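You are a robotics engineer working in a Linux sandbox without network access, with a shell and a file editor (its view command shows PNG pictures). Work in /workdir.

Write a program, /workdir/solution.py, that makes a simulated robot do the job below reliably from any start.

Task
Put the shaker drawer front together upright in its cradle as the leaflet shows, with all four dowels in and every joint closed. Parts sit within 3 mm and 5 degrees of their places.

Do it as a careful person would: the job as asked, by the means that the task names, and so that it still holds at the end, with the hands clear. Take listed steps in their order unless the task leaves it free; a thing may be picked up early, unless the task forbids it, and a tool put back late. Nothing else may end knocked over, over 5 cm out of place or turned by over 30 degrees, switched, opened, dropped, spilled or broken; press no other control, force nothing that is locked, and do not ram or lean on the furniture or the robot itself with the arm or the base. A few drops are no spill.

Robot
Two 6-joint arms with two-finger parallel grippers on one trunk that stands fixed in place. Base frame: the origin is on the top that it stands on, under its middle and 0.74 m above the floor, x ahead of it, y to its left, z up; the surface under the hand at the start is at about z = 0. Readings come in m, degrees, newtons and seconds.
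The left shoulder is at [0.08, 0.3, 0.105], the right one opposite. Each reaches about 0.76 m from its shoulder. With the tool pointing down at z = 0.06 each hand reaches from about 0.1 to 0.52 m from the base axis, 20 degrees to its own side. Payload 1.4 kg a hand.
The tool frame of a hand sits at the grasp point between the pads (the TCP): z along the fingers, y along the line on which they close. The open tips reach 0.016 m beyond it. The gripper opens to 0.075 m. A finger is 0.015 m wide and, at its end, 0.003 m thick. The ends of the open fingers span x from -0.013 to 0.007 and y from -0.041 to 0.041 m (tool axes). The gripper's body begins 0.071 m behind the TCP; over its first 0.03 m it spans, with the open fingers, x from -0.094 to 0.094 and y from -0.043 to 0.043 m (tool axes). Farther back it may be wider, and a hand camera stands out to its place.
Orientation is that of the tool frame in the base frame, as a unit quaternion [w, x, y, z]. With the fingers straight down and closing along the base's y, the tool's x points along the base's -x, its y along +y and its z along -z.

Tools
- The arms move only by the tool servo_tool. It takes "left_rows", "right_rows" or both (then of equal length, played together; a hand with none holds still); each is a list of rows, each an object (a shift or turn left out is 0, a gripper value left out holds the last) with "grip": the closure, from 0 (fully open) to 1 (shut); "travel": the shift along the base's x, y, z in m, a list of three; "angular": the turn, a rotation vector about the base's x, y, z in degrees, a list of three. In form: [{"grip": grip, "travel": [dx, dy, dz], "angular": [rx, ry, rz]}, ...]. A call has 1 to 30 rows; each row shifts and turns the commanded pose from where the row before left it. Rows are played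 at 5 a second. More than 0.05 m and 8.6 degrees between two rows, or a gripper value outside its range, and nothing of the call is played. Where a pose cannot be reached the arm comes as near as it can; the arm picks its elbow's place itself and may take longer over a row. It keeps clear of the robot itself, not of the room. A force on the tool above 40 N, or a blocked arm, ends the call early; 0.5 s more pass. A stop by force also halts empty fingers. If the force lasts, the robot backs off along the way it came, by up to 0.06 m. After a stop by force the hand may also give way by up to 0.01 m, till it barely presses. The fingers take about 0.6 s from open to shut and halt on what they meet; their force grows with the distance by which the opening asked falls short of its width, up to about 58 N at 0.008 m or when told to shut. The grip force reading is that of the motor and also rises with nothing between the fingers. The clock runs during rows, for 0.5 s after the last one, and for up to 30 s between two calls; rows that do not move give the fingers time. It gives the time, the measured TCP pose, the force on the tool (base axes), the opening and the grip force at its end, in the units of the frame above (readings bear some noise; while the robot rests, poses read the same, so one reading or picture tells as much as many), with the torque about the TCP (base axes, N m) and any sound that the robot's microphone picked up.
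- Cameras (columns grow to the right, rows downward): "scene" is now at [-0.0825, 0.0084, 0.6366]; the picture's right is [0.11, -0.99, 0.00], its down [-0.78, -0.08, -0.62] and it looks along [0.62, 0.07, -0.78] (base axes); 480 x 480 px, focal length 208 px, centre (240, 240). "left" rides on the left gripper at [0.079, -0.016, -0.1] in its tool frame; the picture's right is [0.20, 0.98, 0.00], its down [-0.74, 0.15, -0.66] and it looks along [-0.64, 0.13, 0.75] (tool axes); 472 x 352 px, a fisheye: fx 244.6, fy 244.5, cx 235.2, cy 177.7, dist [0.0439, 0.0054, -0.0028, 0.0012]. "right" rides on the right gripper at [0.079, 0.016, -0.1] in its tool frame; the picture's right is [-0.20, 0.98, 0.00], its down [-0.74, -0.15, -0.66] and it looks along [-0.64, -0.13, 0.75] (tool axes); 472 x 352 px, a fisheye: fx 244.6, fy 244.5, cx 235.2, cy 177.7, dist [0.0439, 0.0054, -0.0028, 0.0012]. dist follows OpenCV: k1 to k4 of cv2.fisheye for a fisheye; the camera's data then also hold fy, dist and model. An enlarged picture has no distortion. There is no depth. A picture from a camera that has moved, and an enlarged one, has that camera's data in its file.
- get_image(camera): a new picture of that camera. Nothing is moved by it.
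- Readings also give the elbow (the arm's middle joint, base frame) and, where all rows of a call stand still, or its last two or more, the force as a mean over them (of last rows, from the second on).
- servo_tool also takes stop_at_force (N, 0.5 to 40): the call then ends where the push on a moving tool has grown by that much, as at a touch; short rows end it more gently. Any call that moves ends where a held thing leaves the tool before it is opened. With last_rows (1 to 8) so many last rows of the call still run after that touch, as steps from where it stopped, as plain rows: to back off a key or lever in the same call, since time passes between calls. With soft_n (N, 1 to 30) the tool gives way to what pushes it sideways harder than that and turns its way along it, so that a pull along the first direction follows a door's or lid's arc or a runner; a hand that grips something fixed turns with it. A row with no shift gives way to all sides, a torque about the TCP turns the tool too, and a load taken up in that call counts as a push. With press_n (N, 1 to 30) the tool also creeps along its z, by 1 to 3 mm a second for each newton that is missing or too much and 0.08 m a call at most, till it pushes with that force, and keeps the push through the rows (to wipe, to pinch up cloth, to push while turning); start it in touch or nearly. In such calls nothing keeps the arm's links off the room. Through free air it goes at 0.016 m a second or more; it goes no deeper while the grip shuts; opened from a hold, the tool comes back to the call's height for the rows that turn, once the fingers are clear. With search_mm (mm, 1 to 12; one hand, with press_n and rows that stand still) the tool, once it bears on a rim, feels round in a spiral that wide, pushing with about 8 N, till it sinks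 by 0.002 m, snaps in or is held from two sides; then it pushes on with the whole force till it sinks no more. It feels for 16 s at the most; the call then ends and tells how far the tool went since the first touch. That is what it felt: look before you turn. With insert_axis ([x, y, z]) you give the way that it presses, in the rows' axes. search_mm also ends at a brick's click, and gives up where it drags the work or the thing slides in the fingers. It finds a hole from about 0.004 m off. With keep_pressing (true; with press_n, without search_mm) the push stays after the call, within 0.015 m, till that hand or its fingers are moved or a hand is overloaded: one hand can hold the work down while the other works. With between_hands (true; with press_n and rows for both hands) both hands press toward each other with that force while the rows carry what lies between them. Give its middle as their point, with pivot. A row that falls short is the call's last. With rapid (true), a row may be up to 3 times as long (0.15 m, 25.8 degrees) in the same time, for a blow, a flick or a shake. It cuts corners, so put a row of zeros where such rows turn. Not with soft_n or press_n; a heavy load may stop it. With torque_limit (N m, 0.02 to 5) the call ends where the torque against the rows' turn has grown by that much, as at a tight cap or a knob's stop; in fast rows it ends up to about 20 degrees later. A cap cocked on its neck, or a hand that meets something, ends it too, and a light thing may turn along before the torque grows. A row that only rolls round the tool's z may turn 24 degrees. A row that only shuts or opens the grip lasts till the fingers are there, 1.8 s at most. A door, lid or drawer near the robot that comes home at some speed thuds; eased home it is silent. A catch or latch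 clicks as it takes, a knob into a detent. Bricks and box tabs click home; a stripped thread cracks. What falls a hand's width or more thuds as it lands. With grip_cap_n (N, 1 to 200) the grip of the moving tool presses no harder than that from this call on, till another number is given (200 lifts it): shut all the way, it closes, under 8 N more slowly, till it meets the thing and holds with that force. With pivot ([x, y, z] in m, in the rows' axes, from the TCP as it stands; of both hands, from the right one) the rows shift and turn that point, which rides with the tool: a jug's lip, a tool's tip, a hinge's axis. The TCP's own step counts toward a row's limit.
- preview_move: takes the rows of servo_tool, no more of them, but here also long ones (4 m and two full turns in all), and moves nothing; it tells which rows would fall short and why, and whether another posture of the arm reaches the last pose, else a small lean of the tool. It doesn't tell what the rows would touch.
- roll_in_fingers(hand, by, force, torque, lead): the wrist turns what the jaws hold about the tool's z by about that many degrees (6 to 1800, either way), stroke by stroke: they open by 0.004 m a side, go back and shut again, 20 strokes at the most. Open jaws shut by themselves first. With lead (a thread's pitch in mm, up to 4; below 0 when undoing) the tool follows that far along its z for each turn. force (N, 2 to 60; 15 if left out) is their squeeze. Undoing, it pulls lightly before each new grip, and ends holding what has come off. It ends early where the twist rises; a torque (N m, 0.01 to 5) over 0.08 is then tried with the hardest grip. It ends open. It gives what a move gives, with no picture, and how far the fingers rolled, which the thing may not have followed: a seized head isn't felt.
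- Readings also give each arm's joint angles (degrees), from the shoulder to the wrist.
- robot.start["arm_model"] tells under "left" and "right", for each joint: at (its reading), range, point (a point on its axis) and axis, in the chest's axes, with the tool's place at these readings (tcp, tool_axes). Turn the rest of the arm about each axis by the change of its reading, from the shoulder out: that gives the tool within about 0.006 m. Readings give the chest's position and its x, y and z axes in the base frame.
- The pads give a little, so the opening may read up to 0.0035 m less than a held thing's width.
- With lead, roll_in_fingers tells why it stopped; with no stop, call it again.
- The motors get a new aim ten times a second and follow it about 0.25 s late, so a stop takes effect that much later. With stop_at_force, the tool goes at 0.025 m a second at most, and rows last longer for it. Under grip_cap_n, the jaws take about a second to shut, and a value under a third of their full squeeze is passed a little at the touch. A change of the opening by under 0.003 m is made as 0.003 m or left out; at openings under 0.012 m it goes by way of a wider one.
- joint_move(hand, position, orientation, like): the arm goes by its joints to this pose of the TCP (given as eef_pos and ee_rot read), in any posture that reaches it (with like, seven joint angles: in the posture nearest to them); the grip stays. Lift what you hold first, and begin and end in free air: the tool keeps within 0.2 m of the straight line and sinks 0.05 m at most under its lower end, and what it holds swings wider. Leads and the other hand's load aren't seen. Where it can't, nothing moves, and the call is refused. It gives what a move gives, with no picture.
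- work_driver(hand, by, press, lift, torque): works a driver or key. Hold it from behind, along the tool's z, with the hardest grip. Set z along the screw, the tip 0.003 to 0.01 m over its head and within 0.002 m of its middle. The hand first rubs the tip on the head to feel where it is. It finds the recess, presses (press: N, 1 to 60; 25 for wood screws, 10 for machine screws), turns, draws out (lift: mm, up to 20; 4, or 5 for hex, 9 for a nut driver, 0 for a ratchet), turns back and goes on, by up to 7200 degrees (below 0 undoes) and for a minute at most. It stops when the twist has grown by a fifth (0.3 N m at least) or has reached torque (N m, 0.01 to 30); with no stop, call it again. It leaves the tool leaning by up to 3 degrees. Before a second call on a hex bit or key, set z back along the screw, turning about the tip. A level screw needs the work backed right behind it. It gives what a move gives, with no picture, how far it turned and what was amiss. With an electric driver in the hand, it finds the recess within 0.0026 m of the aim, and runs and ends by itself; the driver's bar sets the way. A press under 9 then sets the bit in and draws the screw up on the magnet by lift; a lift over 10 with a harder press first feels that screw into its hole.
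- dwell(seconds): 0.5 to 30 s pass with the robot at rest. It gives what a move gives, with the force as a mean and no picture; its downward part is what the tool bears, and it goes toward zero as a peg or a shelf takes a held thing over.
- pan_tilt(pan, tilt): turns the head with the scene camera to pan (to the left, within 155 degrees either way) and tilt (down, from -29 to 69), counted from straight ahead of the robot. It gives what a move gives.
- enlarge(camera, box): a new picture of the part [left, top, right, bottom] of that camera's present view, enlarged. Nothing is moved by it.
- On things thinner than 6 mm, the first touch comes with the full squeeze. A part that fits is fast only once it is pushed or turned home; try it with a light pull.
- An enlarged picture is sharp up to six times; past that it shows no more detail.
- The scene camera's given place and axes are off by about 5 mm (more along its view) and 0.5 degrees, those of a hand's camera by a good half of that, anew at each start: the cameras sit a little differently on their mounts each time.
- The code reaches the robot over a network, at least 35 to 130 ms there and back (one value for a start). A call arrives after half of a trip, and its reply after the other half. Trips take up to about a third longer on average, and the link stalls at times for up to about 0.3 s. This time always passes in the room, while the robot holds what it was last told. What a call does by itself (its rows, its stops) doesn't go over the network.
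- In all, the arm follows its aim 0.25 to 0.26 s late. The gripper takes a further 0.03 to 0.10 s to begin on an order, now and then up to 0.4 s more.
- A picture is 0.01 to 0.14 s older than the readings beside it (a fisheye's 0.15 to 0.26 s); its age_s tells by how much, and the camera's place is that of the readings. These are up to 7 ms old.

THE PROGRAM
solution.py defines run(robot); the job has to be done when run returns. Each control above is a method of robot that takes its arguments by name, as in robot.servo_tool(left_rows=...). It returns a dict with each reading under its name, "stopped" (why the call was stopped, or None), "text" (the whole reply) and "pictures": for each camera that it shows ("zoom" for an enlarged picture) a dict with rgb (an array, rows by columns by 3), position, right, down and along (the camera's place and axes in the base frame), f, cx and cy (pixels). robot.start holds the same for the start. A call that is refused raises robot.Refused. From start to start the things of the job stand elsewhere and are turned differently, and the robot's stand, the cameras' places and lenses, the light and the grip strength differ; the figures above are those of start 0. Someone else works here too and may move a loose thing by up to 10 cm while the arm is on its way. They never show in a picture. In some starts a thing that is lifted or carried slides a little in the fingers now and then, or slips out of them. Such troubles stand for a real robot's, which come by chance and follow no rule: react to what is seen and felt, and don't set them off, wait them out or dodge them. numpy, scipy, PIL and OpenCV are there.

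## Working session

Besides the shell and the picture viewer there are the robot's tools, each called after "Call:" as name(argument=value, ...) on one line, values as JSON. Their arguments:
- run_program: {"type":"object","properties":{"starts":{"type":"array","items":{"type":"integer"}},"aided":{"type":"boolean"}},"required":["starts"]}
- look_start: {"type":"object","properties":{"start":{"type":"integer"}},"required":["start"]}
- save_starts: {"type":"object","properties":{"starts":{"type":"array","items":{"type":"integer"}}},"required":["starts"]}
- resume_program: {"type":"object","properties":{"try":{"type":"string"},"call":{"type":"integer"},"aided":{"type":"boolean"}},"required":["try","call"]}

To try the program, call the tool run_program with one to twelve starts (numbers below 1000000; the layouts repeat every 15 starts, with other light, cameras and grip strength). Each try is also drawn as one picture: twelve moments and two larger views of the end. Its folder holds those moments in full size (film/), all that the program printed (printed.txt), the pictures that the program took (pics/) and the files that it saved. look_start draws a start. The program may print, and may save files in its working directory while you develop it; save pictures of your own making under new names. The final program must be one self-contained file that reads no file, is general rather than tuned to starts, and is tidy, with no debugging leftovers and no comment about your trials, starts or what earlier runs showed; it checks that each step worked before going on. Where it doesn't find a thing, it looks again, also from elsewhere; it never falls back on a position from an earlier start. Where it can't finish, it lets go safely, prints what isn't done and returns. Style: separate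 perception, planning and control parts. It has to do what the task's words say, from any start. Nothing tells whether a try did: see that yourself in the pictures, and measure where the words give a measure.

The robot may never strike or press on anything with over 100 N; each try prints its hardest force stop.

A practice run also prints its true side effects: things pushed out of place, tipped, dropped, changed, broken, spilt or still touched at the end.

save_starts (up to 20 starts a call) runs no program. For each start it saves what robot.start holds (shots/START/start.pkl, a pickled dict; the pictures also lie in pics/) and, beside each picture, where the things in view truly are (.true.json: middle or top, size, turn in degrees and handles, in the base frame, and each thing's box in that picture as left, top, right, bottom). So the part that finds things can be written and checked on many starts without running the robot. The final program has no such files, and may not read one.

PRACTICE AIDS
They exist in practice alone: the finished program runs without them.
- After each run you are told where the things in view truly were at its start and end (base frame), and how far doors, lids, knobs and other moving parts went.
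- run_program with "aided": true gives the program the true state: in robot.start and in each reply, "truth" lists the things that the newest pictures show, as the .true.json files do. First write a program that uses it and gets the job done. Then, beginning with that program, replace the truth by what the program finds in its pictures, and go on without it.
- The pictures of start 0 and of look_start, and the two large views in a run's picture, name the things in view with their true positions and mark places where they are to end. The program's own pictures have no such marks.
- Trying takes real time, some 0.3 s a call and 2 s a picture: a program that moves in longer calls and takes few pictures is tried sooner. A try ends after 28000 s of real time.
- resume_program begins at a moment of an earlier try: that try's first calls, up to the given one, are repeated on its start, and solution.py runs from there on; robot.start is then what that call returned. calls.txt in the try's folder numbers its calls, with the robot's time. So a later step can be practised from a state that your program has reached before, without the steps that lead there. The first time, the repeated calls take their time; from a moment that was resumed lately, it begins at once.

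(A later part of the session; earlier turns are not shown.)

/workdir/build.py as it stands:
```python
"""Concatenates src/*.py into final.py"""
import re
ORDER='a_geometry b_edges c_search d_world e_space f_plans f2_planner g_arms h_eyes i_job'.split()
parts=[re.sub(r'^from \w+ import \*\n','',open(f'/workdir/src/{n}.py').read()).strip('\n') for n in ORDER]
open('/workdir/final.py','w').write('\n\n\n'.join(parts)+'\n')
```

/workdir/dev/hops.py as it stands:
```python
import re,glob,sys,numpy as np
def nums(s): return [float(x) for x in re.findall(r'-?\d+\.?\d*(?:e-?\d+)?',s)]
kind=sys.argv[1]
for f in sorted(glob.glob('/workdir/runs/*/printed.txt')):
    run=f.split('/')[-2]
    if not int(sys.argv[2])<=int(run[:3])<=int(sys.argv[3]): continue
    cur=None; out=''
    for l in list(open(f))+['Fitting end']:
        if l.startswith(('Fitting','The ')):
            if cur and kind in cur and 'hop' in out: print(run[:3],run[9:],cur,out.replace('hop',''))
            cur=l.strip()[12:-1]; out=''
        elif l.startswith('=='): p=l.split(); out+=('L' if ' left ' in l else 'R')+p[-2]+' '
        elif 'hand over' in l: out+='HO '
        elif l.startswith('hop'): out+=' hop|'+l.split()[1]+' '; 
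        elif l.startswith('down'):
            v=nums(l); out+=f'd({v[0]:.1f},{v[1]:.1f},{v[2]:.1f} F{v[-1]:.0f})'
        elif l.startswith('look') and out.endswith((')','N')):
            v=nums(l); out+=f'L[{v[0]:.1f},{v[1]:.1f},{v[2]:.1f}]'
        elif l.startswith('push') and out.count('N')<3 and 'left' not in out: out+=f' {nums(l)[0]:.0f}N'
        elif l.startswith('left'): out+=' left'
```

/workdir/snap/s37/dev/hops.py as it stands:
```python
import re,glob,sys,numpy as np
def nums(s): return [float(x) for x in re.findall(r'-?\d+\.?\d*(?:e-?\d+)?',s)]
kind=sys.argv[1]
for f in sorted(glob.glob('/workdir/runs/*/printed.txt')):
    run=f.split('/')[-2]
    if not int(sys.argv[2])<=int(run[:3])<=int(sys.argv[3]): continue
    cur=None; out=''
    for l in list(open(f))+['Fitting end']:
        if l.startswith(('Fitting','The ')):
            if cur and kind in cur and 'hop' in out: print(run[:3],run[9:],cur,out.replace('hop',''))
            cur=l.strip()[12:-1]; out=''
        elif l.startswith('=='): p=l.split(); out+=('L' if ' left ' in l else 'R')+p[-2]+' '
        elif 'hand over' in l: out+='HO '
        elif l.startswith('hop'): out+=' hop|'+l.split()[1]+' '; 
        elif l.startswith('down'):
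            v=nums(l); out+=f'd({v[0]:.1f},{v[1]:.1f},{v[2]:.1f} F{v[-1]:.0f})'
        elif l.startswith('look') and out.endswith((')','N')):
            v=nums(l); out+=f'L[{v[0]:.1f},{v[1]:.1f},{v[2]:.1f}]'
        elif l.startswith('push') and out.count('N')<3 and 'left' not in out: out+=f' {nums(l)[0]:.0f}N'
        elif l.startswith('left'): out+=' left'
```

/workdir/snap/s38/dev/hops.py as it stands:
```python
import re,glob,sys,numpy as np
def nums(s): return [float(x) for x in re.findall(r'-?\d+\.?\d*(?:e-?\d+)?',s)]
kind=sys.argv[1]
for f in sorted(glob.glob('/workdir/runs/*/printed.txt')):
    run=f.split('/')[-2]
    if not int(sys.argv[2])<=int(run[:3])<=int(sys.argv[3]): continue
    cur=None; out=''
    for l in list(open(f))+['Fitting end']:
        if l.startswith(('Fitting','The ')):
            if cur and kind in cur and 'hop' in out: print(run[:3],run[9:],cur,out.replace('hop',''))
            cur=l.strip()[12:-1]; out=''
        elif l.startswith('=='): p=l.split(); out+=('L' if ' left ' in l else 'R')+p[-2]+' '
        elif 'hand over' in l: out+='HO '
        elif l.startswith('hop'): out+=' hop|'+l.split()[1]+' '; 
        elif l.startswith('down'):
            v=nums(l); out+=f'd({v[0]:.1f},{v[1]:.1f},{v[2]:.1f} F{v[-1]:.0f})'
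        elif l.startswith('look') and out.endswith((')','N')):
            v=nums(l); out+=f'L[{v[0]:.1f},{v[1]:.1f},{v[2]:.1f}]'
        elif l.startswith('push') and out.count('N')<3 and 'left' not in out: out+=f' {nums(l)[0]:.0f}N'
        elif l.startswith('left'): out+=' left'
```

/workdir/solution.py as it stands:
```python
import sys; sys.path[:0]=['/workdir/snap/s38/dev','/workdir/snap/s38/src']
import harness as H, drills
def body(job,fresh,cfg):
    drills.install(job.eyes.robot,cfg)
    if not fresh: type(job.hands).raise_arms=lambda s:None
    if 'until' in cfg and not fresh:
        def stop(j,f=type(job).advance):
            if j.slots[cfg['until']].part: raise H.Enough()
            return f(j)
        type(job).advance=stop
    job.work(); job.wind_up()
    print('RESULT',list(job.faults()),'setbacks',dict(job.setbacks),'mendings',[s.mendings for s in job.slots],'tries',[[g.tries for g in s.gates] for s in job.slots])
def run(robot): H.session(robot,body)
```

```bash
cd /workdir && cat src/i_job.py
```

```text
from h_eyes import *
# ======================================================================================
# Control: taking, carrying, pressing and letting go
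# ======================================================================================

BERTH = 25 * MM
ROUTE_RULES = ((36 * MM, 0.12), (BERTH, 0.05))  # berth and flare of a path: what is wished for, and what will do


class Hands:
    """The moves that are the same for every part."""

    def __init__(self, world, arms, eyes, planner):
        self.world, self.arms, self.eyes, self.planner = world, arms, eyes, planner
        self.doubts = set()

    def raise_arms(self):
        for arm in self.arms:
            halfway = (arm.tool.q + PARKED) / 2
            arm.follow([np.r_[arm.tool.q[0], halfway[1:]], PARKED])

    def rise_clear(self, arm):
        """Lifts the tool straight out of a cramped place, as far as that gives it more room."""
        lifts = np.arange(0, 110, 10) * MM
        postures = arm.chain.solve(np.array([eased(arm.chain, shift(z=lift) @ arm.T) for lift in lifts]))
        gaps = np.minimum(self.planner.space(arm).clearance(postures), BERTH)
        is_open = np.minimum.accumulate((gaps > min(gaps[0], 12 * MM) - 2 * MM) & (arm.chain.margin(postures) > 0))
        best = np.argmax(gaps * is_open)
        if is_open[best] and gaps[best] > gaps[0] + 5 * MM:
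            arm.withdraw(lifts[best] * UP, 0.3)

    def travel(self, arm, posture):
        self.rise_clear(arm)
        for _ in range(2):
            for rule in ROUTE_RULES:
                route = PathFinder(self.planner.space(arm), arm.posture(), posture, *rule, self.planner.random).find()
                if route:
                    arm.follow([arm.tool.readings_for(q) for q in route[1:]])
                    return arm.note_lead()
            arm.withdraw(20 * MM * UP)
        raise Setback(f"there is no free way for the {arm.hand} arm")

    def park(self, arm):
        postures = PARKED + np.radians([[0, 0, 0, 0, 0, roll] for roll in (0, 45, -45, 90, -90)])
        posture = postures[np.argmax(np.minimum(self.planner.space(arm).clearance(postures), BERTH)) if arm.held else 0]
        if np.abs(arm.posture() - posture).max() > 8 * DEG:
            self.travel(arm, posture)

    def go_near(self, arm, T, ways, room=4 * DEG):
        """Takes the tool to the pose T shifted by the first of these ways for which the arm has room."""
        postures = arm.chain.solve(np.array([eased(arm.chain, pose(None, way) @ T, room) for way in ways]))
        gaps = self.planner.space(arm).clearance(postures)
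        fitness = np.minimum(arm.chain.margin(postures) / (2 * DEG), gaps / (8 * MM))
        self.travel(arm, postures[np.argmax(np.minimum(fitness, 1.0))])

    def look_around(self, sought):
        """Searches the table with the cameras of the hands."""
        for arm, x, y in itertools.product(self.planner.free_arms(), (0.25, 0.5), (-0.18, 0.18)):
            posture = self.planner.lookout(arm, arm.chain.base * [0, 1, 0] + [x, y, 0]) if sought else None
            if posture is not None:
                self.park(self.planner.other(arm))
                self.travel(arm, posture)
                pictures = self.eyes.look(arm).pictures
                sought = [thing for thing in sought if thing in self.world.misplaced()]
                sought = self.eyes.search(arm.hand, pictures, sought)

    @staticmethod
    def depth_in(arm, part, T, way):
        """How far the tool has to go along a way from T until its fingers are off the part."""
        centres, radii = tool_spheres(0.0, arm.camera.relative[:3, 3])
        backs = np.arange(15, 125, 5) * MM
        gaps = Obstacles([part]).gaps(transform(T, centres) + backs[:, None, None] * way, radii)
        return backs[min(np.argmax(np.r_[gaps > 3 * MM, True]), len(backs) - 1)]

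    def make_sure_of(self, thing, sighting):
        """Raises a setback if a thing shows another side, or the first time that it does not show at all."""
        if sighting.tell_side(thing):
            raise Setback(f"the {thing.name} is another way round than it seemed")
        if thing.seen < WELL_SEEN and thing.frame not in self.doubts:
            self.doubts.add(thing.frame)
            raise Setback(f"the {thing.name} does not show where it was")

    def grip(self, arm, part, grasp, way=UP):
        """Closes the fingers on a part, coming in against `way` and looking twice on the way."""
        def target(back=0.0):
            self.world.things()
            return pose(None, back * way) @ part.T @ grasp.T

        loose = part.support if part.support in self.world.holders else part
        depth = self.depth_in(arm, part, target(), way)
        if part.support is not self.planner.other(arm):
            self.park(self.planner.other(arm))
        arm.open_to(grasp.width + 2 * FINGER_ROOM)
        self.go_near(arm, target(), (depth + np.arange(65, 0, -15) * MM)[:, None] * way)
        self.make_sure_of(loose, self.eyes.look(arm, sought=[loose]))
        if self.planner.space(arm, [part]).clearance(arm.chain.solve(target()[None]))[0] < 5 * MM:
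            arm.open_to(grasp.width + FINGER_ROOM)
        with arm.ready_to_withdraw((depth + 15 * MM) * way):
            arm.glide(target(depth + 8 * MM))
            sighting = self.eyes.look(arm, [target()[:3, 3]], from_head=False)
            for thing in dict.fromkeys((loose, part)):
                self.make_sure_of(thing, sighting)
            arm.glide(target(18 * MM))
            for back in (10, 4, 0):
                arm.steer(target(back * MM), tolerance=0.8 * MM, tries=1 if back else 3)
            arm.shut()
            if not -3.5 * MM < arm.opening - grasp.width < 1.5 * MM:
                part.seen = 0.0
                if arm.opening < 2 * MM and part.support is self.world.cradle:
                    part.frame = part.support = None
                raise Setback(f"the fingers did not close on the {part.name}")

    def let_go(self, arm, part, way=UP):
        """Opens the fingers, and draws them off the part."""
        arm.open_to(arm.opening + FINGER_ROOM)
        arm.tool.loosen(0.7)
        arm.withdraw((self.depth_in(arm, part, arm.T, way) + 10 * MM) * way)

    def pick(self, arm, part, grasp):
        self.grip(arm, part, grasp)
        arm.take(part)
        arm.withdraw((PICK_LIFT + 4 * MM) * UP)
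        self.eyes.look(arm)

    def hand_over(self, giver, costs):
        """Passes the part to the other arm, which takes it with a grasp that is cheap by `costs`."""
        taker, part = self.planner.other(giver), giver.held
        self.park(taker)
        meeting = self.planner.meeting(giver, costs)
        if meeting is None:
            raise Setback(f"there is no way to hand the {part.name} over")
        posture, grasp = meeting
        self.travel(giver, posture)
        self.eyes.look(giver)
        self.grip(taker, part, grasp, -(part.T @ grasp.T)[:3, 2])
        taker.take(part)
        self.let_go(giver, part, -giver.T[:3, 2])
        self.park(giver)
        self.eyes.look(taker)

    def set_down(self, arm):
        """Lays the part that an arm holds on a free spot of the table."""
        part, T = arm.held, self.planner.resting_place(arm)
        if T is None:
            raise Setback(f"there is no room to lay the {part.name} down")
        self.go_near(arm, T, np.array([50, 30, 15])[:, None] * MM * UP)
        self.eyes.look(arm)
        arm.glide(T, 0.15)
        arm.bear_down([shift(z=-3 * MM) @ T], 2.0)
        part.support = part.frame = None
        arm.open_to(arm.opening + FINGER_ROOM)
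        arm.withdraw(50 * MM * UP)

    def slide(self, holder, T):
        """Slides a holder over the table, with one of its parts as a handle."""
        for part in self.world.contents(holder):
            option = self.planner.repick(part, T @ part.frame.relative, [holder, *self.world.contents(holder)])
            if option:
                arm, grasp = option
                self.grip(arm, part, grasp)
                handle = inverse(arm.T) @ holder.T
                with contextlib.suppress(Stopped):
                    for pace in (0.15, 0.1):
                        arm.glide(T @ inverse(handle), pace)
                at = arm.T @ handle
                holder.frame.move_to(flat_pose(*at[:2, 3], heading(at)))
                self.world.things()
                self.let_go(arm, part)
                self.eyes.look(arm)
                return

    def press(self, part, point, depth, force):
        """Presses a point of a part, which is given in its own axes, down with the shut fingertips."""
        def target(above):
            self.world.things()
            return pose(R, transform(part.T, point) + above * UP - R @ tip)

        option = self.planner.pressing(transform(part.T, point), force)
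        if option is None:
            return
        arm, R, tip = option
        self.park(self.planner.other(arm))
        arm.shut()
        self.go_near(arm, target(0.0), np.array([55, 40, 25, 15])[:, None] * MM * UP)
        self.eyes.look(arm)
        with arm.ready_to_withdraw(25 * MM * UP):
            arm.glide(target(14 * MM))
            for aboves in ((10, 6), (3,)):
                self.eyes.look(arm, [transform(part.T, point)])
                for above in aboves:
                    arm.steer(target(above * MM), tip[None], 0.8 * MM, 3)
            arm.bear_down([target(0.0)], 3.0, 0.1, tip)
            for push in (force, 0.0):
                arm.bear_down([target(-min(depth, 10 * MM))], push, 0.2, tip)
        arm.withdraw(25 * MM * UP)
        self.eyes.look(arm, [transform(part.T, point)], [part])


# ======================================================================================
# Control: fitting a part
# ======================================================================================

BARELY_IN = 1 * MM  # a tip that seems this deep in a mouth may be in it, and one that has entered is still in
HOPS = 8


class Fitting:
    """Puts the part that an arm holds into its slot."""

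    def __init__(self, job, arm, slot):
        self.world, self.eyes, self.planner, self.hands = job.world, job.eyes, job.planner, job.hands
        self.arm, self.slot, self.part = arm, slot, arm.held

    def tool_at(self, T):
        return T @ inverse(self.part.frame.relative)

    def over_seat(self, height):
        return self.tool_at(shift(z=height) @ self.planner.seat(self.slot))

    def height(self):
        return self.planner.heights(self.slot, self.part).max()

    def tips(self, gate):
        """The points of the part that go into the mouths of a gate."""
        return transform(inverse(gate.offset(0.0) @ self.slot.nominal), gate.points)

    def offsets(self, gate):
        """How far the tips are from the mouths, in the cradle's axes."""
        goal, tips = self.planner.at_gate(self.slot, gate, 0.0), self.tips(gate)
        return (transform(self.part.T, tips) - transform(goal, tips)) @ self.world.cradle.T[:3, :3]

    def above(self, gate):
        return self.offsets(gate)[:, 2].max()

    def miss(self, gate, aside=0.0):
        return np.linalg.norm((self.offsets(gate) - aside)[:, :2], axis=1).max()

    def is_in(self, gate, depth):
        return self.above(gate) <= -depth and self.miss(gate) <= gate.astray

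    def look(self, gate):
        self.eyes.look(self.arm, gate.mouths(self.world.cradle))

    def steer(self, gate, above, aside, tries):
        T = pose(None, self.world.cradle.T[:3, :3] @ aside) @ self.planner.at_gate(self.slot, gate, above)
        self.arm.steer(self.tool_at(T), transform(self.part.frame.relative, self.tips(gate)), gate.play / 3, tries)

    def rise(self, gate, height, pace):
        """Raises the tips by this much, or lowers them, with no change of aim."""
        now, then = (self.planner.at_gate(self.slot, gate, self.above(gate) + more) for more in (0.0, height))
        self.arm.glide(then @ inverse(now) @ self.arm.T, pace)

    def approach(self):
        arm, slot, gate, held = self.arm, self.slot, self.slot.gates[0], self.part.frame.relative
        over = self.tool_at(self.planner.at_gate(slot, gate, slot.clear))
        self.hands.go_near(arm, over, np.array([40, 25, 15, 8])[:, None] * MM * UP, 0.0)
        self.eyes.look(arm, [gate.mouths(self.world.cradle).mean(0)])
        has_slid = np.linalg.norm(step_between(held, self.part.frame.relative)[:3]) > 5 * MM
        if has_slid and np.isinf(self.planner.place_costs(arm, slot, [arm.grasp(GRASPS[slot.shape])])[0][0]):
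            raise Setback(f"the {slot.name} has slid too far in the fingers")

    def enter(self):
        """Gets the part through its gates. Where it comes down on a rim, it is lifted and aimed a little aside."""
        slot, passed = self.slot, []
        with self.arm.ready_to_withdraw((slot.clear + 25 * MM) * UP):
            for above in np.linspace(self.above(slot.gates[0]), slot.clear + 10 * MM, 4)[1:]:
                self.arm.glide(self.tool_at(self.planner.at_gate(slot, slot.gates[0], above)))
            self.look(slot.gates[0])
            for hops in itertools.count():
                passed = list(itertools.takewhile(
                    lambda gate: self.is_in(gate, BARELY_IN if gate in passed else gate.entered), slot.gates))
                if passed == slot.gates:
                    return
                if hops == HOPS:
                    raise Setback(f"the {slot.name} does not go in")
                gate = slot.gates[len(passed)]
                self.hop(gate, self.next_aim(gate))
                gate.tries += 1

    def next_aim(self, gate):
        """How far aside to aim: round a spiral and, every other time, by what the last touch has told.

        A tip that stands on the rim and seems lower than that is nearer to the hand's camera than it seems."""
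        turned, radius = gate.tries * 137.5 * DEG, 0.45 * gate.play * math.sqrt(max(gate.tries - 1, 0) % 12)
        aside, cradle = radius * np.array([0.6 * math.cos(turned), math.sin(turned), 0]), self.world.cradle
        if gate.tries % 2 and -gate.entered < self.above(gate) < -BARELY_IN:
            sight = unit(gate.mouths(cradle).mean(0) - self.arm.camera.T[:3, 3]) @ cradle.T[:3, :3]
            aside[:2] += sight[:2] * self.above(gate) / min(sight[2], -0.7)
        return aside

    def hop(self, gate, aside):
        """Lifts the tips off the rim, aims them from just over the mouths and sinks them."""
        arm = self.arm
        if self.offsets(gate)[:, 2].min() < HOVER + 2 * MM or arm.is_blocked():
            goal = max(self.offsets(gate)[:, 2].min(), 0.0) + HOVER + 6 * MM
            arm.bear_down([arm.T], 0.0)
            for _ in range(3):
                if goal - self.offsets(gate)[:, 2].min() > 3 * MM:
                    self.rise(gate, goal - self.offsets(gate)[:, 2].min(), 0.15)
        for above in np.arange(self.above(gate) - (gate.pivot == math.inf) * 4 * MM, HOVER + 1 * MM, -4 * MM):
            self.steer(gate, above, aside, 1)
        for _ in range(3):
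            self.steer(gate, HOVER, aside, 5)
            self.look(gate)
            if self.miss(gate, aside) < gate.play / 2 or self.is_in(gate, BARELY_IN) or arm.is_blocked():
                break
        for _ in range(2):
            is_on_course = self.miss(gate, aside) < gate.play + 1.2 * MM or self.above(gate) < 0
            if is_on_course and self.above(gate) > 1 * MM - gate.depth and not arm.is_blocked():
                self.rise(gate, -gate.depth - self.above(gate), 0.05)
        if len(self.slot.gates) > 1 or self.above(gate) > -max(gate.entered, 4 * MM):
            self.look(gate)
        if self.slot.shape is DOWEL and self.is_in(gate, BARELY_IN) and not self.is_in(gate, gate.entered):
            arm.bear_down([self.over_seat(0.0)], self.slot.seat.pushes[min(gate.tries // 2, 2)])
            self.look(gate)

    def lowest(self):
        """How near to its seat the hand can bring the part without meeting anything."""
        heights = np.arange(0, max(STOPPING_SHORT) + 1 * MM, 3 * MM)
        spheres = tool_spheres(self.arm.opening + FINGER_ROOM, self.arm.camera.relative[:3, 3])
        space = Space(self.arm.chain, spheres, self.planner.obstacles(self.arm))
        is_free = space.clearance(self.arm.chain.solve(np.array([self.over_seat(h) for h in heights]))) > 0
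        return heights[np.argmax(np.r_[is_free[:-1], True])]

    def lower(self):
        """Lowers a part that has a long way to go in its grooves. Tells whether the hand can go all the way."""
        lowest = self.lowest() if self.height() > 30 * MM else 0.0
        for _ in range(6):
            height = self.height()
            if height > max(lowest + 6 * MM, 30 * MM):
                stations = np.linspace(height, max(height - 22 * MM, lowest), 4)[1:]
                self.arm.bear_down([self.over_seat(h) for h in stations], 1.0, 0.12)
                self.look(self.slot.footing)
        return lowest < 6 * MM

    def drive_home(self):
        """Pushes harder and harder until the part is seated, and rocks it where it hangs on the lip of a groove."""
        arm, slot, before = self.arm, self.slot, math.inf
        for force in slot.seat.pushes:
            arm.bear_down([self.over_seat(0.0)], force)
            self.look(slot.footing)
            if self.height() > 4 * MM and slot.shape in (PANEL, RAIL):
                feet = transform(self.part.frame.relative, ends_of(slot.shape)) - arm.T[2, :3] * slot.shape.high[2]
                arm.rock(self.over_seat(0.0), feet, (1.0 + 0.25 * force) * self.world.cradle.T[:3, 1])
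                self.look(slot.footing)
            if self.height() < slot.seat.home or before - 0.5 * MM < self.height() < 6 * MM:
                break
            before = self.height()
        arm.bear_down([self.over_seat(self.planner.heights(slot, self.part).mean())], 1.0)
        if slot.shape is MUNTIN:
            self.centre()

    def centre(self):
        """Slides the part along its groove to the middle."""
        for _ in range(3):
            self.look(self.slot.footing)
            if self.planner.off_centre(self.slot, self.part) < 0.9 * MM:
                return
            self.arm.bear_down([self.arm.T], 0.0)
            self.arm.steer(self.over_seat(2 * MM), self.part.frame.relative[None, :3, 3], 0.6 * MM, 4)

    def finish(self):
        """Seats the part as far as the hand can, lets go of it and measures how it sits."""
        slot, part, cradle = self.slot, self.part, self.world.cradle
        with self.arm.ready_to_withdraw(25 * MM * UP):
            is_lowered = self.lower()
            if is_lowered:
                self.drive_home()
        slot.part = part
        part.sit_in(cradle, slot.nominal)
        self.hands.let_go(self.arm, part)
        if not is_lowered:
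            part.frame.move_to(slot.nominal)
        self.eyes.look(self.arm, slot.footing.mouths(cradle), [part])


# ======================================================================================
# Control: the job
# ======================================================================================

ROUNDS, SETBACKS, REPEATS = 80, 14, 5  # after this many rounds, setbacks or setbacks of one kind, the job is given up
MENDINGS = 4  # tries at getting one part home after it was let go
LEEWAY = 1.6 * MM  # by which the task allows a part to be farther from its place than is aimed at


class Job:
    """Looks at the work, does the next thing that it needs, and looks again."""

    def __init__(self, robot):
        self.world, self.slots = World(), assembly_steps()
        self.arms = [Arm(robot, hand) for hand in HANDS]
        self.eyes = Eyes(robot, self.world, self.arms)
        self.planner = Planner(self.world, self.arms, self.slots[0])
        self.hands = Hands(self.world, self.arms, self.eyes, self.planner)
        self.origin, self.hunted, self.setbacks = None, set(), collections.Counter()

    def carrier(self):
        return next((arm for arm in self.arms if arm.held), None)

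    def filled_slots(self):
        """The slots up to the first empty one."""
        return list(itertools.takewhile(lambda slot: slot.part, self.slots))

    def next_slot(self):
        return next((slot for slot in self.slots if slot.part is None), None)

    def work(self):
        """Works in rounds. Whatever goes wrong in one, the next begins with a fresh look."""
        with contextlib.suppress(Stopped):
            self.hands.raise_arms()
        for _ in range(ROUNDS):
            try:
                self.take_stock()
                if not self.advance():
                    return
                self.planner.whim = 0.0
            except Exception as setback:
                print(f"Setback: {setback}.")
                self.setbacks[str(setback)] += 1
                self.planner.whim += 0.7
                if isinstance(setback, Dropped):
                    self.account_for(setback.part)
                if sum(self.setbacks.values()) == SETBACKS or self.setbacks[str(setback)] == REPEATS:
                    return

    def is_lost(self, thing):
        """Whether a thing that the head does not make out is worth a search with the hands' cameras."""
        is_doubtful = thing.seen < UNSEEN or thing.frame in self.hands.doubts
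        is_needed = thing is not self.world.leaflet
        return is_needed and (thing.frame is None or is_doubtful and thing.frame not in self.hunted)

    def take_stock(self):
        """Clears the view and finds out where everything is."""
        for arm in sorted(self.arms, key=lambda arm: arm.held is not None):
            self.hands.park(arm)
        self.eyes.survey()
        lost = [thing for thing in self.world.misplaced() if self.is_lost(thing)]
        self.hunted.update(thing.frame for thing in lost)
        self.hands.look_around(lost)
        for slot in self.slots:
            if slot.part and slot.part.support is not self.world.cradle:
                slot.part = None
        for thing in lost:
            if thing.frame is None:
                raise Setback(f"a {thing.name} is not to be found")

    def account_for(self, part):
        """A part that slips where it was taken or over its seat falls in there. Else it has to be searched for."""
        slot, (frame, support) = self.next_slot(), self.origin
        at, origin = part.frame.predict()[:3, 3], frame.predict()[:3, 3]
        if slot.shape is part.shape and np.linalg.norm((at - self.planner.seat(slot)[:3, 3]) * [1, 1, 0.1]) < 15 * MM:
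            slot.part = part
            part.sit_in(self.world.cradle, slot.nominal)
            part.frame.move_to(slot.nominal)
        elif support in [None] + self.world.holders and np.linalg.norm((at - origin) * [1, 1, 0.3]) < 20 * MM:
            part.frame, part.support = frame, support
            frame.move_to(frame.relative)
        else:
            part.frame = part.support = None
        part.seen = 0.0

    def advance(self):
        """Mends one of the last parts or else fits the next one. Tells whether there was anything left to do."""
        slot = self.next_slot()
        for earlier in self.filled_slots()[-2:]:
            if earlier.mendings < MENDINGS and not self.planner.is_home(earlier):
                self.mend(earlier)
                return True
        if slot:
            self.fit(slot)
        return slot is not None

    def fit(self, slot):
        print(f"Fitting the {slot.name}.")
        if self.carrier() and self.carrier().held.shape is not slot.shape:
            return self.hands.set_down(self.carrier())
        prospects = self.planner.prospects(slot)
        if self.carrier() is None:
            self.fetch(slot, prospects)
        arm = self.pass_on(slot, prospects)
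        fitting = Fitting(self, arm, slot)
        fitting.approach()
        fitting.enter()
        fitting.finish()
        if slot is self.slots[-1]:
            self.press(slot)

    def fetch(self, slot, prospects):
        if slot.shape is PANEL:
            self.bring_panels_near(slot, prospects)
        option = self.planner.pick(slot, prospects)
        if option is None:
            raise Setback(f"there is no part within reach for the {slot.name}")
        _, arm, part, grasp = option
        self.origin = part.frame, part.support
        self.hands.pick(arm, part, grasp)

    def bring_panels_near(self, slot, prospects):
        holder = self.world.holders[1]
        later = [other for other in self.slots if other.shape is PANEL and other.part is None and other is not slot]
        if len(self.world.contents(holder)) == 1 + len(later):
            T = self.planner.better_place(holder, [prospects] + [self.planner.prospects(other) for other in later])
            if T is not None:
                self.hands.slide(holder, T)

    def pass_on(self, slot, prospects):
        """Hands the part over until it is held in a way that is good for placing. Returns the arm that holds it."""
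        for _ in range(4):
            arm = self.carrier()
            costs, flips = self.planner.place_costs(arm, slot, [arm.grasp(GRASPS[slot.shape])])
            if costs[0] < prospects[arm][1] + 1.5:
                arm.held.frame.redefine(inverse(flips[0]))
                return arm
            self.hands.hand_over(arm, self.planner.onward(prospects[self.planner.other(arm)], GRASPS[slot.shape]))
        raise Setback(f"neither arm can place the {slot.name}")

    def mend(self, slot):
        """Presses a part that is not home, or takes hold of it again and seats it anew."""
        print(f"The {slot.name} is not home yet.")
        slot.mendings += 1
        part, needs_hold = slot.part, slot.shape is MUNTIN or (slot.mendings == 3 and slot.shape is not DOWEL)
        option = needs_hold and not self.carrier() and self.planner.repick(part, self.planner.seat(slot))
        if not option:
            return self.press(slot)
        arm, grasp = option
        self.hands.grip(arm, part, grasp)
        self.origin, slot.part = (part.frame, part.support), None
        arm.take(part)
        Fitting(self, arm, slot).finish()

    def press(self, slot):
        """Presses on the top of a part, first where it stands highest."""
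        part = slot.part
        points = np.array([(x, 0.0, slot.shape.high[2] * slot.nominal[2, 2]) for x in slot.seat.points])
        for point in points[np.argsort(-transform(part.frame.predict(), points)[:, 2])]:
            height = (transform(part.frame.predict(), point) - transform(self.planner.seat(slot), point))[2]
            force = slot.seat.press + 2 * max(slot.mendings - 1, 0)
            self.hands.press(part, point, max(height, 0.0) + DOWEL_ROOM, force)

    def wind_up(self):
        """Lays down what is still held and clears the hands."""
        for arm in self.arms:
            for _ in range(3):
                with contextlib.suppress(Setback):
                    if arm.held:
                        self.hands.set_down(arm)
                    self.hands.park(arm)

    def faults(self):
        for slot in self.slots:
            if slot.part is None:
                yield f"the {slot.name} is not in"
            elif slot.part.seen < UNSEEN:
                yield f"the {slot.name} does not show in its place"
            elif slot in self.filled_slots() and not self.planner.is_home(slot, LEEWAY):
                yield f"the {slot.name} is not quite home"


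def run(robot):
    job = Job(robot)
    job.work()
    job.wind_up()
    faults = list(job.faults())
    print("Not done: " + "; ".join(faults) + "." if faults else "The drawer front is together.")
```

```bash
cd /workdir && PYTHONPATH=dev python dev/hops.py panel 40 40 | head -80; ls runs | tail -5
```

```text
040 123 first panel R160 HO  |0 d(-0.2,-1.5,-7.8 F1)L[-0.7,-0.3,-8.4] |1 d(1.4,0.1,-3.7 F2)d(0.7,-0.4,-7.8 F1)L[0.6,0.2,-7.8] 3NL[-2.2,-0.4,-8.3] left
040 123 second panel R130 HO  |0 d(0.0,1.0,-10.2 F0)L[-0.5,0.4,-10.6] |1  left
037_start122
037_start123
038_start123
039_start119
040_start123
```

```bash
cd /workdir && python build.py && python dev/lint.py; cp final.py solution.py && cp final.py bak/final_041.py && rm -rf bak/src_041 && cp -r src bak/src_041 && wc -l solution.py && python -c "import solution" && head -40 solution.py
```

```text
twice []
2759 lines
2758 solution.py
"""Assembles a shaker drawer front upright in its cradle.

The file has four parts: geometry (poses, part drawings, arm kinematics), perception (finding and
measuring parts in pictures), planning (grasps and free paths) and control (moves and job steps).
"""
import collections
import contextlib
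import copy
import itertools
import math

import cv2
import numpy as np
from scipy import ndimage
from scipy.spatial import ConvexHull, cKDTree
from scipy.spatial.transform import Rotation

MM = 0.001
DEG = math.pi / 180
HANDS = ("left", "right")
UP = np.array([0.0, 0.0, 1.0])
STEP_UNITS = np.repeat([MM, DEG], 3)


# ======================================================================================
# Geometry: poses
# ======================================================================================

def unit(v):
    return v / np.linalg.norm(v, axis=-1, keepdims=True)


def rotation(vector):
    x, y, z = vector
    angle = math.sqrt(x * x + y * y + z * z)
    if angle < 1e-12:
        return np.eye(3)
    k = np.array([[0, -z, y], [z, 0, -x], [-y, x, 0]]) / angle
    return np.eye(3) + math.sin(angle) * k + (1 - math.cos(angle)) * (k @ k)
```

Call:
run_program(starts=[124,125,126,127,128])

```text
start 124: the program ran to its end; ended at 1754 s after 977 calls; force stops 0; side effects: none; picture: runs/041_start124/film.png
truly, at the start (base frame, m): grooved rail middle [0.274, 0.303, 0.025], turned -102.0 degrees; grooved rail middle [0.151, -0.202, 0.025], turned -85.0 degrees; middle muntin middle [0.502, 0.464, 0.064], turned -88.0 degrees; end stile middle [0.5, 0.549, 0.064], turned -88.0 degrees; inset panel middle [0.519, -0.271, 0.06], turned -124.0 degrees; wooden dowel middle [0.305, -0.221, 0.025], turned -39.0 degrees; wooden dowel middle [0.254, -0.284, 0.025], turned -39.0 degrees; end stile middle [0.505, 0.379, 0.064], turned 92.0 degrees; inset panel middle [0.588, -0.318, 0.06], turned -124.0 degrees; wooden dowel middle [0.279, -0.253, 0.025], turned -39.0 degrees; wooden dowel middle [0.229, -0.315, 0.025], turned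 -39.0 degrees; dowel holder middle [0.267, -0.268, 0.01], turned -129.0 degrees; panel holder middle [0.554, -0.295, 0.013], turned -124.0 degrees; stile holder middle [0.502, 0.464, 0.01], turned -88.0 degrees; leaflet middle [0.58, 0.111, 0.133], turned -90.0 degrees
truly, at the end (base frame, m): grooved rail middle [0.38, 0.06, 0.037], turned 90.0 degrees; grooved rail middle [0.38, 0.061, 0.177], turned -90.0 degrees; middle muntin middle [0.38, 0.061, 0.107], turned -90.0 degrees; end stile middle [0.381, 0.226, 0.107], turned -90.0 degrees; inset panel middle [0.38, 0.14, 0.106], turned -90.0 degrees; end stile middle [0.38, -0.104, 0.107], turned 90.0 degrees; inset panel middle [0.38, -0.019, 0.106], turned -90.0 degrees
Fitting the bottom rail.
Fitting the first lower dowel.
Fitting the second lower dowel.
Fitting the first stile.
Fitting the second stile.
Fitting the muntin.
Fitting the first panel.
The muntin is not home yet.
Fitting the second panel.
Fitting the first upper dowel.
The first upper dowel is not home yet.
Fitting the second upper dowel.
The second upper dowel is not home yet.
Fitting the top rail.
The drawer front is together.

start 125: the program ran to its end; ended at 1891 s after 1052 calls; force stops 0; side effects: none; picture: runs/041_start125/film.png
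truly, at the start (base frame, m): grooved rail middle [0.219, 0.383, 0.025], turned -93.0 degrees; grooved rail middle [0.179, -0.223, 0.025], turned -92.0 degrees; middle muntin middle [0.48, 0.473, 0.064], turned -98.0 degrees; end stile middle [0.491, 0.557, 0.064], turned -98.0 degrees; inset panel middle [0.456, -0.284, 0.06], turned -105.0 degrees; wooden dowel middle [0.317, -0.254, 0.025], turned 16.0 degrees; wooden dowel middle [0.34, -0.33, 0.025], turned 16.0 degrees; end stile middle [0.468, 0.389, 0.064], turned 82.0 degrees; inset panel middle [0.537, -0.306, 0.06], turned -105.0 degrees; wooden dowel middle [0.328, -0.292, 0.025], turned 16.0 degrees; wooden dowel middle [0.351, -0.369, 0.025], turned 16.0 degrees; dowel holder middle [0.334, -0.311, 0.01], turned -74.0 degrees; panel holder middle [0.496, -0.295, 0.013], turned -105.0 degrees; stile holder middle [0.48, 0.473, 0.01], turned -98.0 degrees; leaflet middle [0.591, 0.074, 0.133], turned -85.0 degrees
truly, at the end (base frame, m): grooved rail middle [0.38, 0.06, 0.037], turned 90.0 degrees; grooved rail middle [0.38, 0.06, 0.177], turned -90.0 degrees; middle muntin middle [0.38, 0.061, 0.107], turned -90.0 degrees; end stile middle [0.38, 0.225, 0.107], turned -90.0 degrees; inset panel middle [0.38, 0.14, 0.106], turned -90.0 degrees; end stile middle [0.38, -0.105, 0.107], turned 90.0 degrees; inset panel middle [0.38, -0.019, 0.106], turned -90.0 degrees
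Fitting the bottom rail.
Fitting the first lower dowel.
Fitting the second lower dowel.
Fitting the first stile.
Fitting the second stile.
Fitting the muntin.
Fitting the first panel.
The muntin is not home yet.
The muntin is not home yet.
Fitting the second panel.
Fitting the first upper dowel.
The first upper dowel is not home yet.
Fitting the second upper dowel.
The second upper dowel is not home yet.
Fitting the top rail.
The drawer front is together.

start 126: the program ran to its end; ended at 1712 s after 952 calls; force stops 0; side effects: none; picture: runs/041_start126/film.png
truly, at the start (base frame, m): grooved rail middle [0.313, 0.329, 0.025], turned -109.0 degrees; grooved rail middle [0.207, -0.256, 0.025], turned -91.0 degrees; middle muntin middle [0.505, 0.462, 0.064], turned -120.0 degrees; end stile middle [0.547, 0.536, 0.064], turned -120.0 degrees; inset panel middle [0.513, -0.284, 0.06], turned -111.0 degrees; wooden dowel middle [0.278, -0.19, 0.025], turned 21.0 degrees; wooden dowel middle [0.307, -0.265, 0.025], turned 21.0 degrees; end stile middle [0.462, 0.389, 0.064], turned 60.0 degrees; inset panel middle [0.592, -0.315, 0.06], turned -111.0 degrees; wooden dowel middle [0.293, -0.228, 0.025], turned 21.0 degrees; wooden dowel middle [0.322, -0.302, 0.025], turned 21.0 degrees; dowel holder middle [0.3, -0.246, 0.01], turned -69.0 degrees; panel holder middle [0.553, -0.3, 0.013], turned -111.0 degrees; stile holder middle [0.505, 0.462, 0.01], turned -120.0 degrees; leaflet middle [0.58, 0.095, 0.133], turned -102.0 degrees
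truly, at the end (base frame, m): grooved rail middle [0.38, 0.06, 0.037], turned 90.0 degrees; grooved rail middle [0.379, 0.06, 0.177], turned -90.0 degrees; middle muntin middle [0.38, 0.06, 0.107], turned -90.0 degrees; end stile middle [0.38, 0.225, 0.107], turned -90.0 degrees; inset panel middle [0.38, 0.139, 0.106], turned -90.0 degrees; end stile middle [0.379, -0.105, 0.107], turned 90.0 degrees; inset panel middle [0.38, -0.02, 0.106], turned -90.0 degrees
Fitting the bottom rail.
Fitting the first lower dowel.
The first lower dowel is not home yet.
Fitting the second lower dowel.
Fitting the first stile.
Fitting the second stile.
Fitting the muntin.
Fitting the first panel.
Fitting the second panel.
Fitting the first upper dowel.
The first upper dowel is not home yet.
Fitting the second upper dowel.
Fitting the top rail.
The drawer front is together.

start 127: the program ran to its end; ended at 1841 s after 971 calls; force stops 0; side effects: none; picture: runs/041_start127/film.png
truly, at the start (base frame, m): grooved rail middle [0.125, 0.012, 0.025], turned -88.0 degrees; grooved rail middle [0.215, -0.46, 0.025], turned -106.0 degrees; middle muntin middle [0.49, 0.17, 0.064], turned -62.0 degrees; end stile middle [0.45, 0.245, 0.064], turned -62.0 degrees; inset panel middle [0.44, -0.602, 0.06], turned -90.0 degrees; wooden dowel middle [0.344, -0.583, 0.025], turned -6.0 degrees; end stile middle [0.53, 0.095, 0.064], turned 118.0 degrees; inset panel middle [0.524, -0.603, 0.06], turned -90.0 degrees; wooden dowel middle [0.339, -0.623, 0.025], turned -6.0 degrees; stile holder middle [0.49, 0.17, 0.01], turned -62.0 degrees; dowel holder middle [0.346, -0.563, 0.01], turned -96.0 degrees; panel holder middle [0.482, -0.603, 0.013],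 turned -90.0 degrees
truly, at the end (base frame, m): grooved rail middle [0.38, -0.24, 0.037], turned -90.0 degrees; grooved rail middle [0.38, -0.24, 0.177], turned 90.0 degrees; middle muntin middle [0.38, -0.239, 0.107], turned -90.0 degrees; end stile middle [0.38, -0.075, 0.107], turned -90.0 degrees; inset panel middle [0.38, -0.16, 0.106], turned 90.0 degrees; end stile middle [0.38, -0.405, 0.107], turned 90.0 degrees; inset panel middle [0.38, -0.319, 0.106], turned 90.0 degrees
truly, parts that move: kitchen light switch turns from -25 (shut) to 25 (open) degrees: 25 at the start, 25 to 25 on the way, 25 at the end; dining light switch turns from -25 (shut) to 25 (open) degrees: 25 at the start, 25 to 25 on the way, 25 at the end
Fitting the bottom rail.
Fitting the first lower dowel.
Fitting the second lower dowel.
Fitting the first stile.
Fitting the second stile.
Fitting the muntin.
Fitting the first panel.
Fitting the second panel.
Fitting the first upper dowel.
Fitting the second upper dowel.
The second upper dowel is not home yet.
Fitting the top rail.
The drawer front is together.

start 128: the program ran to its end; ended at 2002 s after 1037 calls; force stops 0; side effects: none; picture: runs/041_start128/film.png
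truly, at the start (base frame, m): grooved rail middle [0.291, 0.41, 0.025], turned -93.0 degrees; grooved rail middle [0.156, -0.24, 0.025], turned -93.0 degrees; middle muntin middle [0.473, 0.451, 0.064], turned -107.0 degrees; end stile middle [0.499, 0.532, 0.064], turned -107.0 degrees; inset panel middle [0.498, -0.271, 0.06], turned -85.0 degrees; wooden dowel middle [0.33, -0.23, 0.025], turned -37.0 degrees; wooden dowel middle [0.281, -0.294, 0.025], turned -37.0 degrees; end stile middle [0.448, 0.37, 0.064], turned 73.0 degrees; inset panel middle [0.582, -0.263, 0.06], turned -85.0 degrees; wooden dowel middle [0.306, -0.262, 0.025], turned -37.0 degrees; wooden dowel middle [0.257, -0.326, 0.025], turned -37.0 degrees; dowel holder middle [0.293, -0.278, 0.01], turned -127.0 degrees; panel holder middle [0.54, -0.267, 0.013], turned -85.0 degrees; stile holder middle [0.473, 0.451, 0.01], turned -107.0 degrees; leaflet middle [0.56, 0.077, 0.133], turned -89.0 degrees
truly, at the end (base frame, m): grooved rail middle [0.38, 0.061, 0.037], turned 90.0 degrees; grooved rail middle [0.38, 0.061, 0.177], turned -90.0 degrees; middle muntin middle [0.38, 0.061, 0.107], turned -90.0 degrees; end stile middle [0.38, 0.226, 0.107], turned -90.0 degrees; inset panel middle [0.38, -0.019, 0.106], turned 90.0 degrees; end stile middle [0.38, -0.104, 0.107], turned 90.0 degrees; inset panel middle [0.38, 0.14, 0.106], turned 90.0 degrees
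Fitting the bottom rail.
Fitting the first lower dowel.
Fitting the second lower dowel.
Fitting the first stile.
Fitting the second stile.
Fitting the muntin.
Fitting the first panel.
The muntin is not home yet.
Fitting the second panel.
Fitting the first upper dowel.
Fitting the second upper dowel.
The second upper dowel is not home yet.
Fitting the top rail.
The drawer front is together.
```

```bash
cd /workdir && ls runs/041_start124 && cmp solution.py bak/final_041.py && echo same
```

```text
calls.txt
film
film.png
pics
printed.txt
solution.py
same
```

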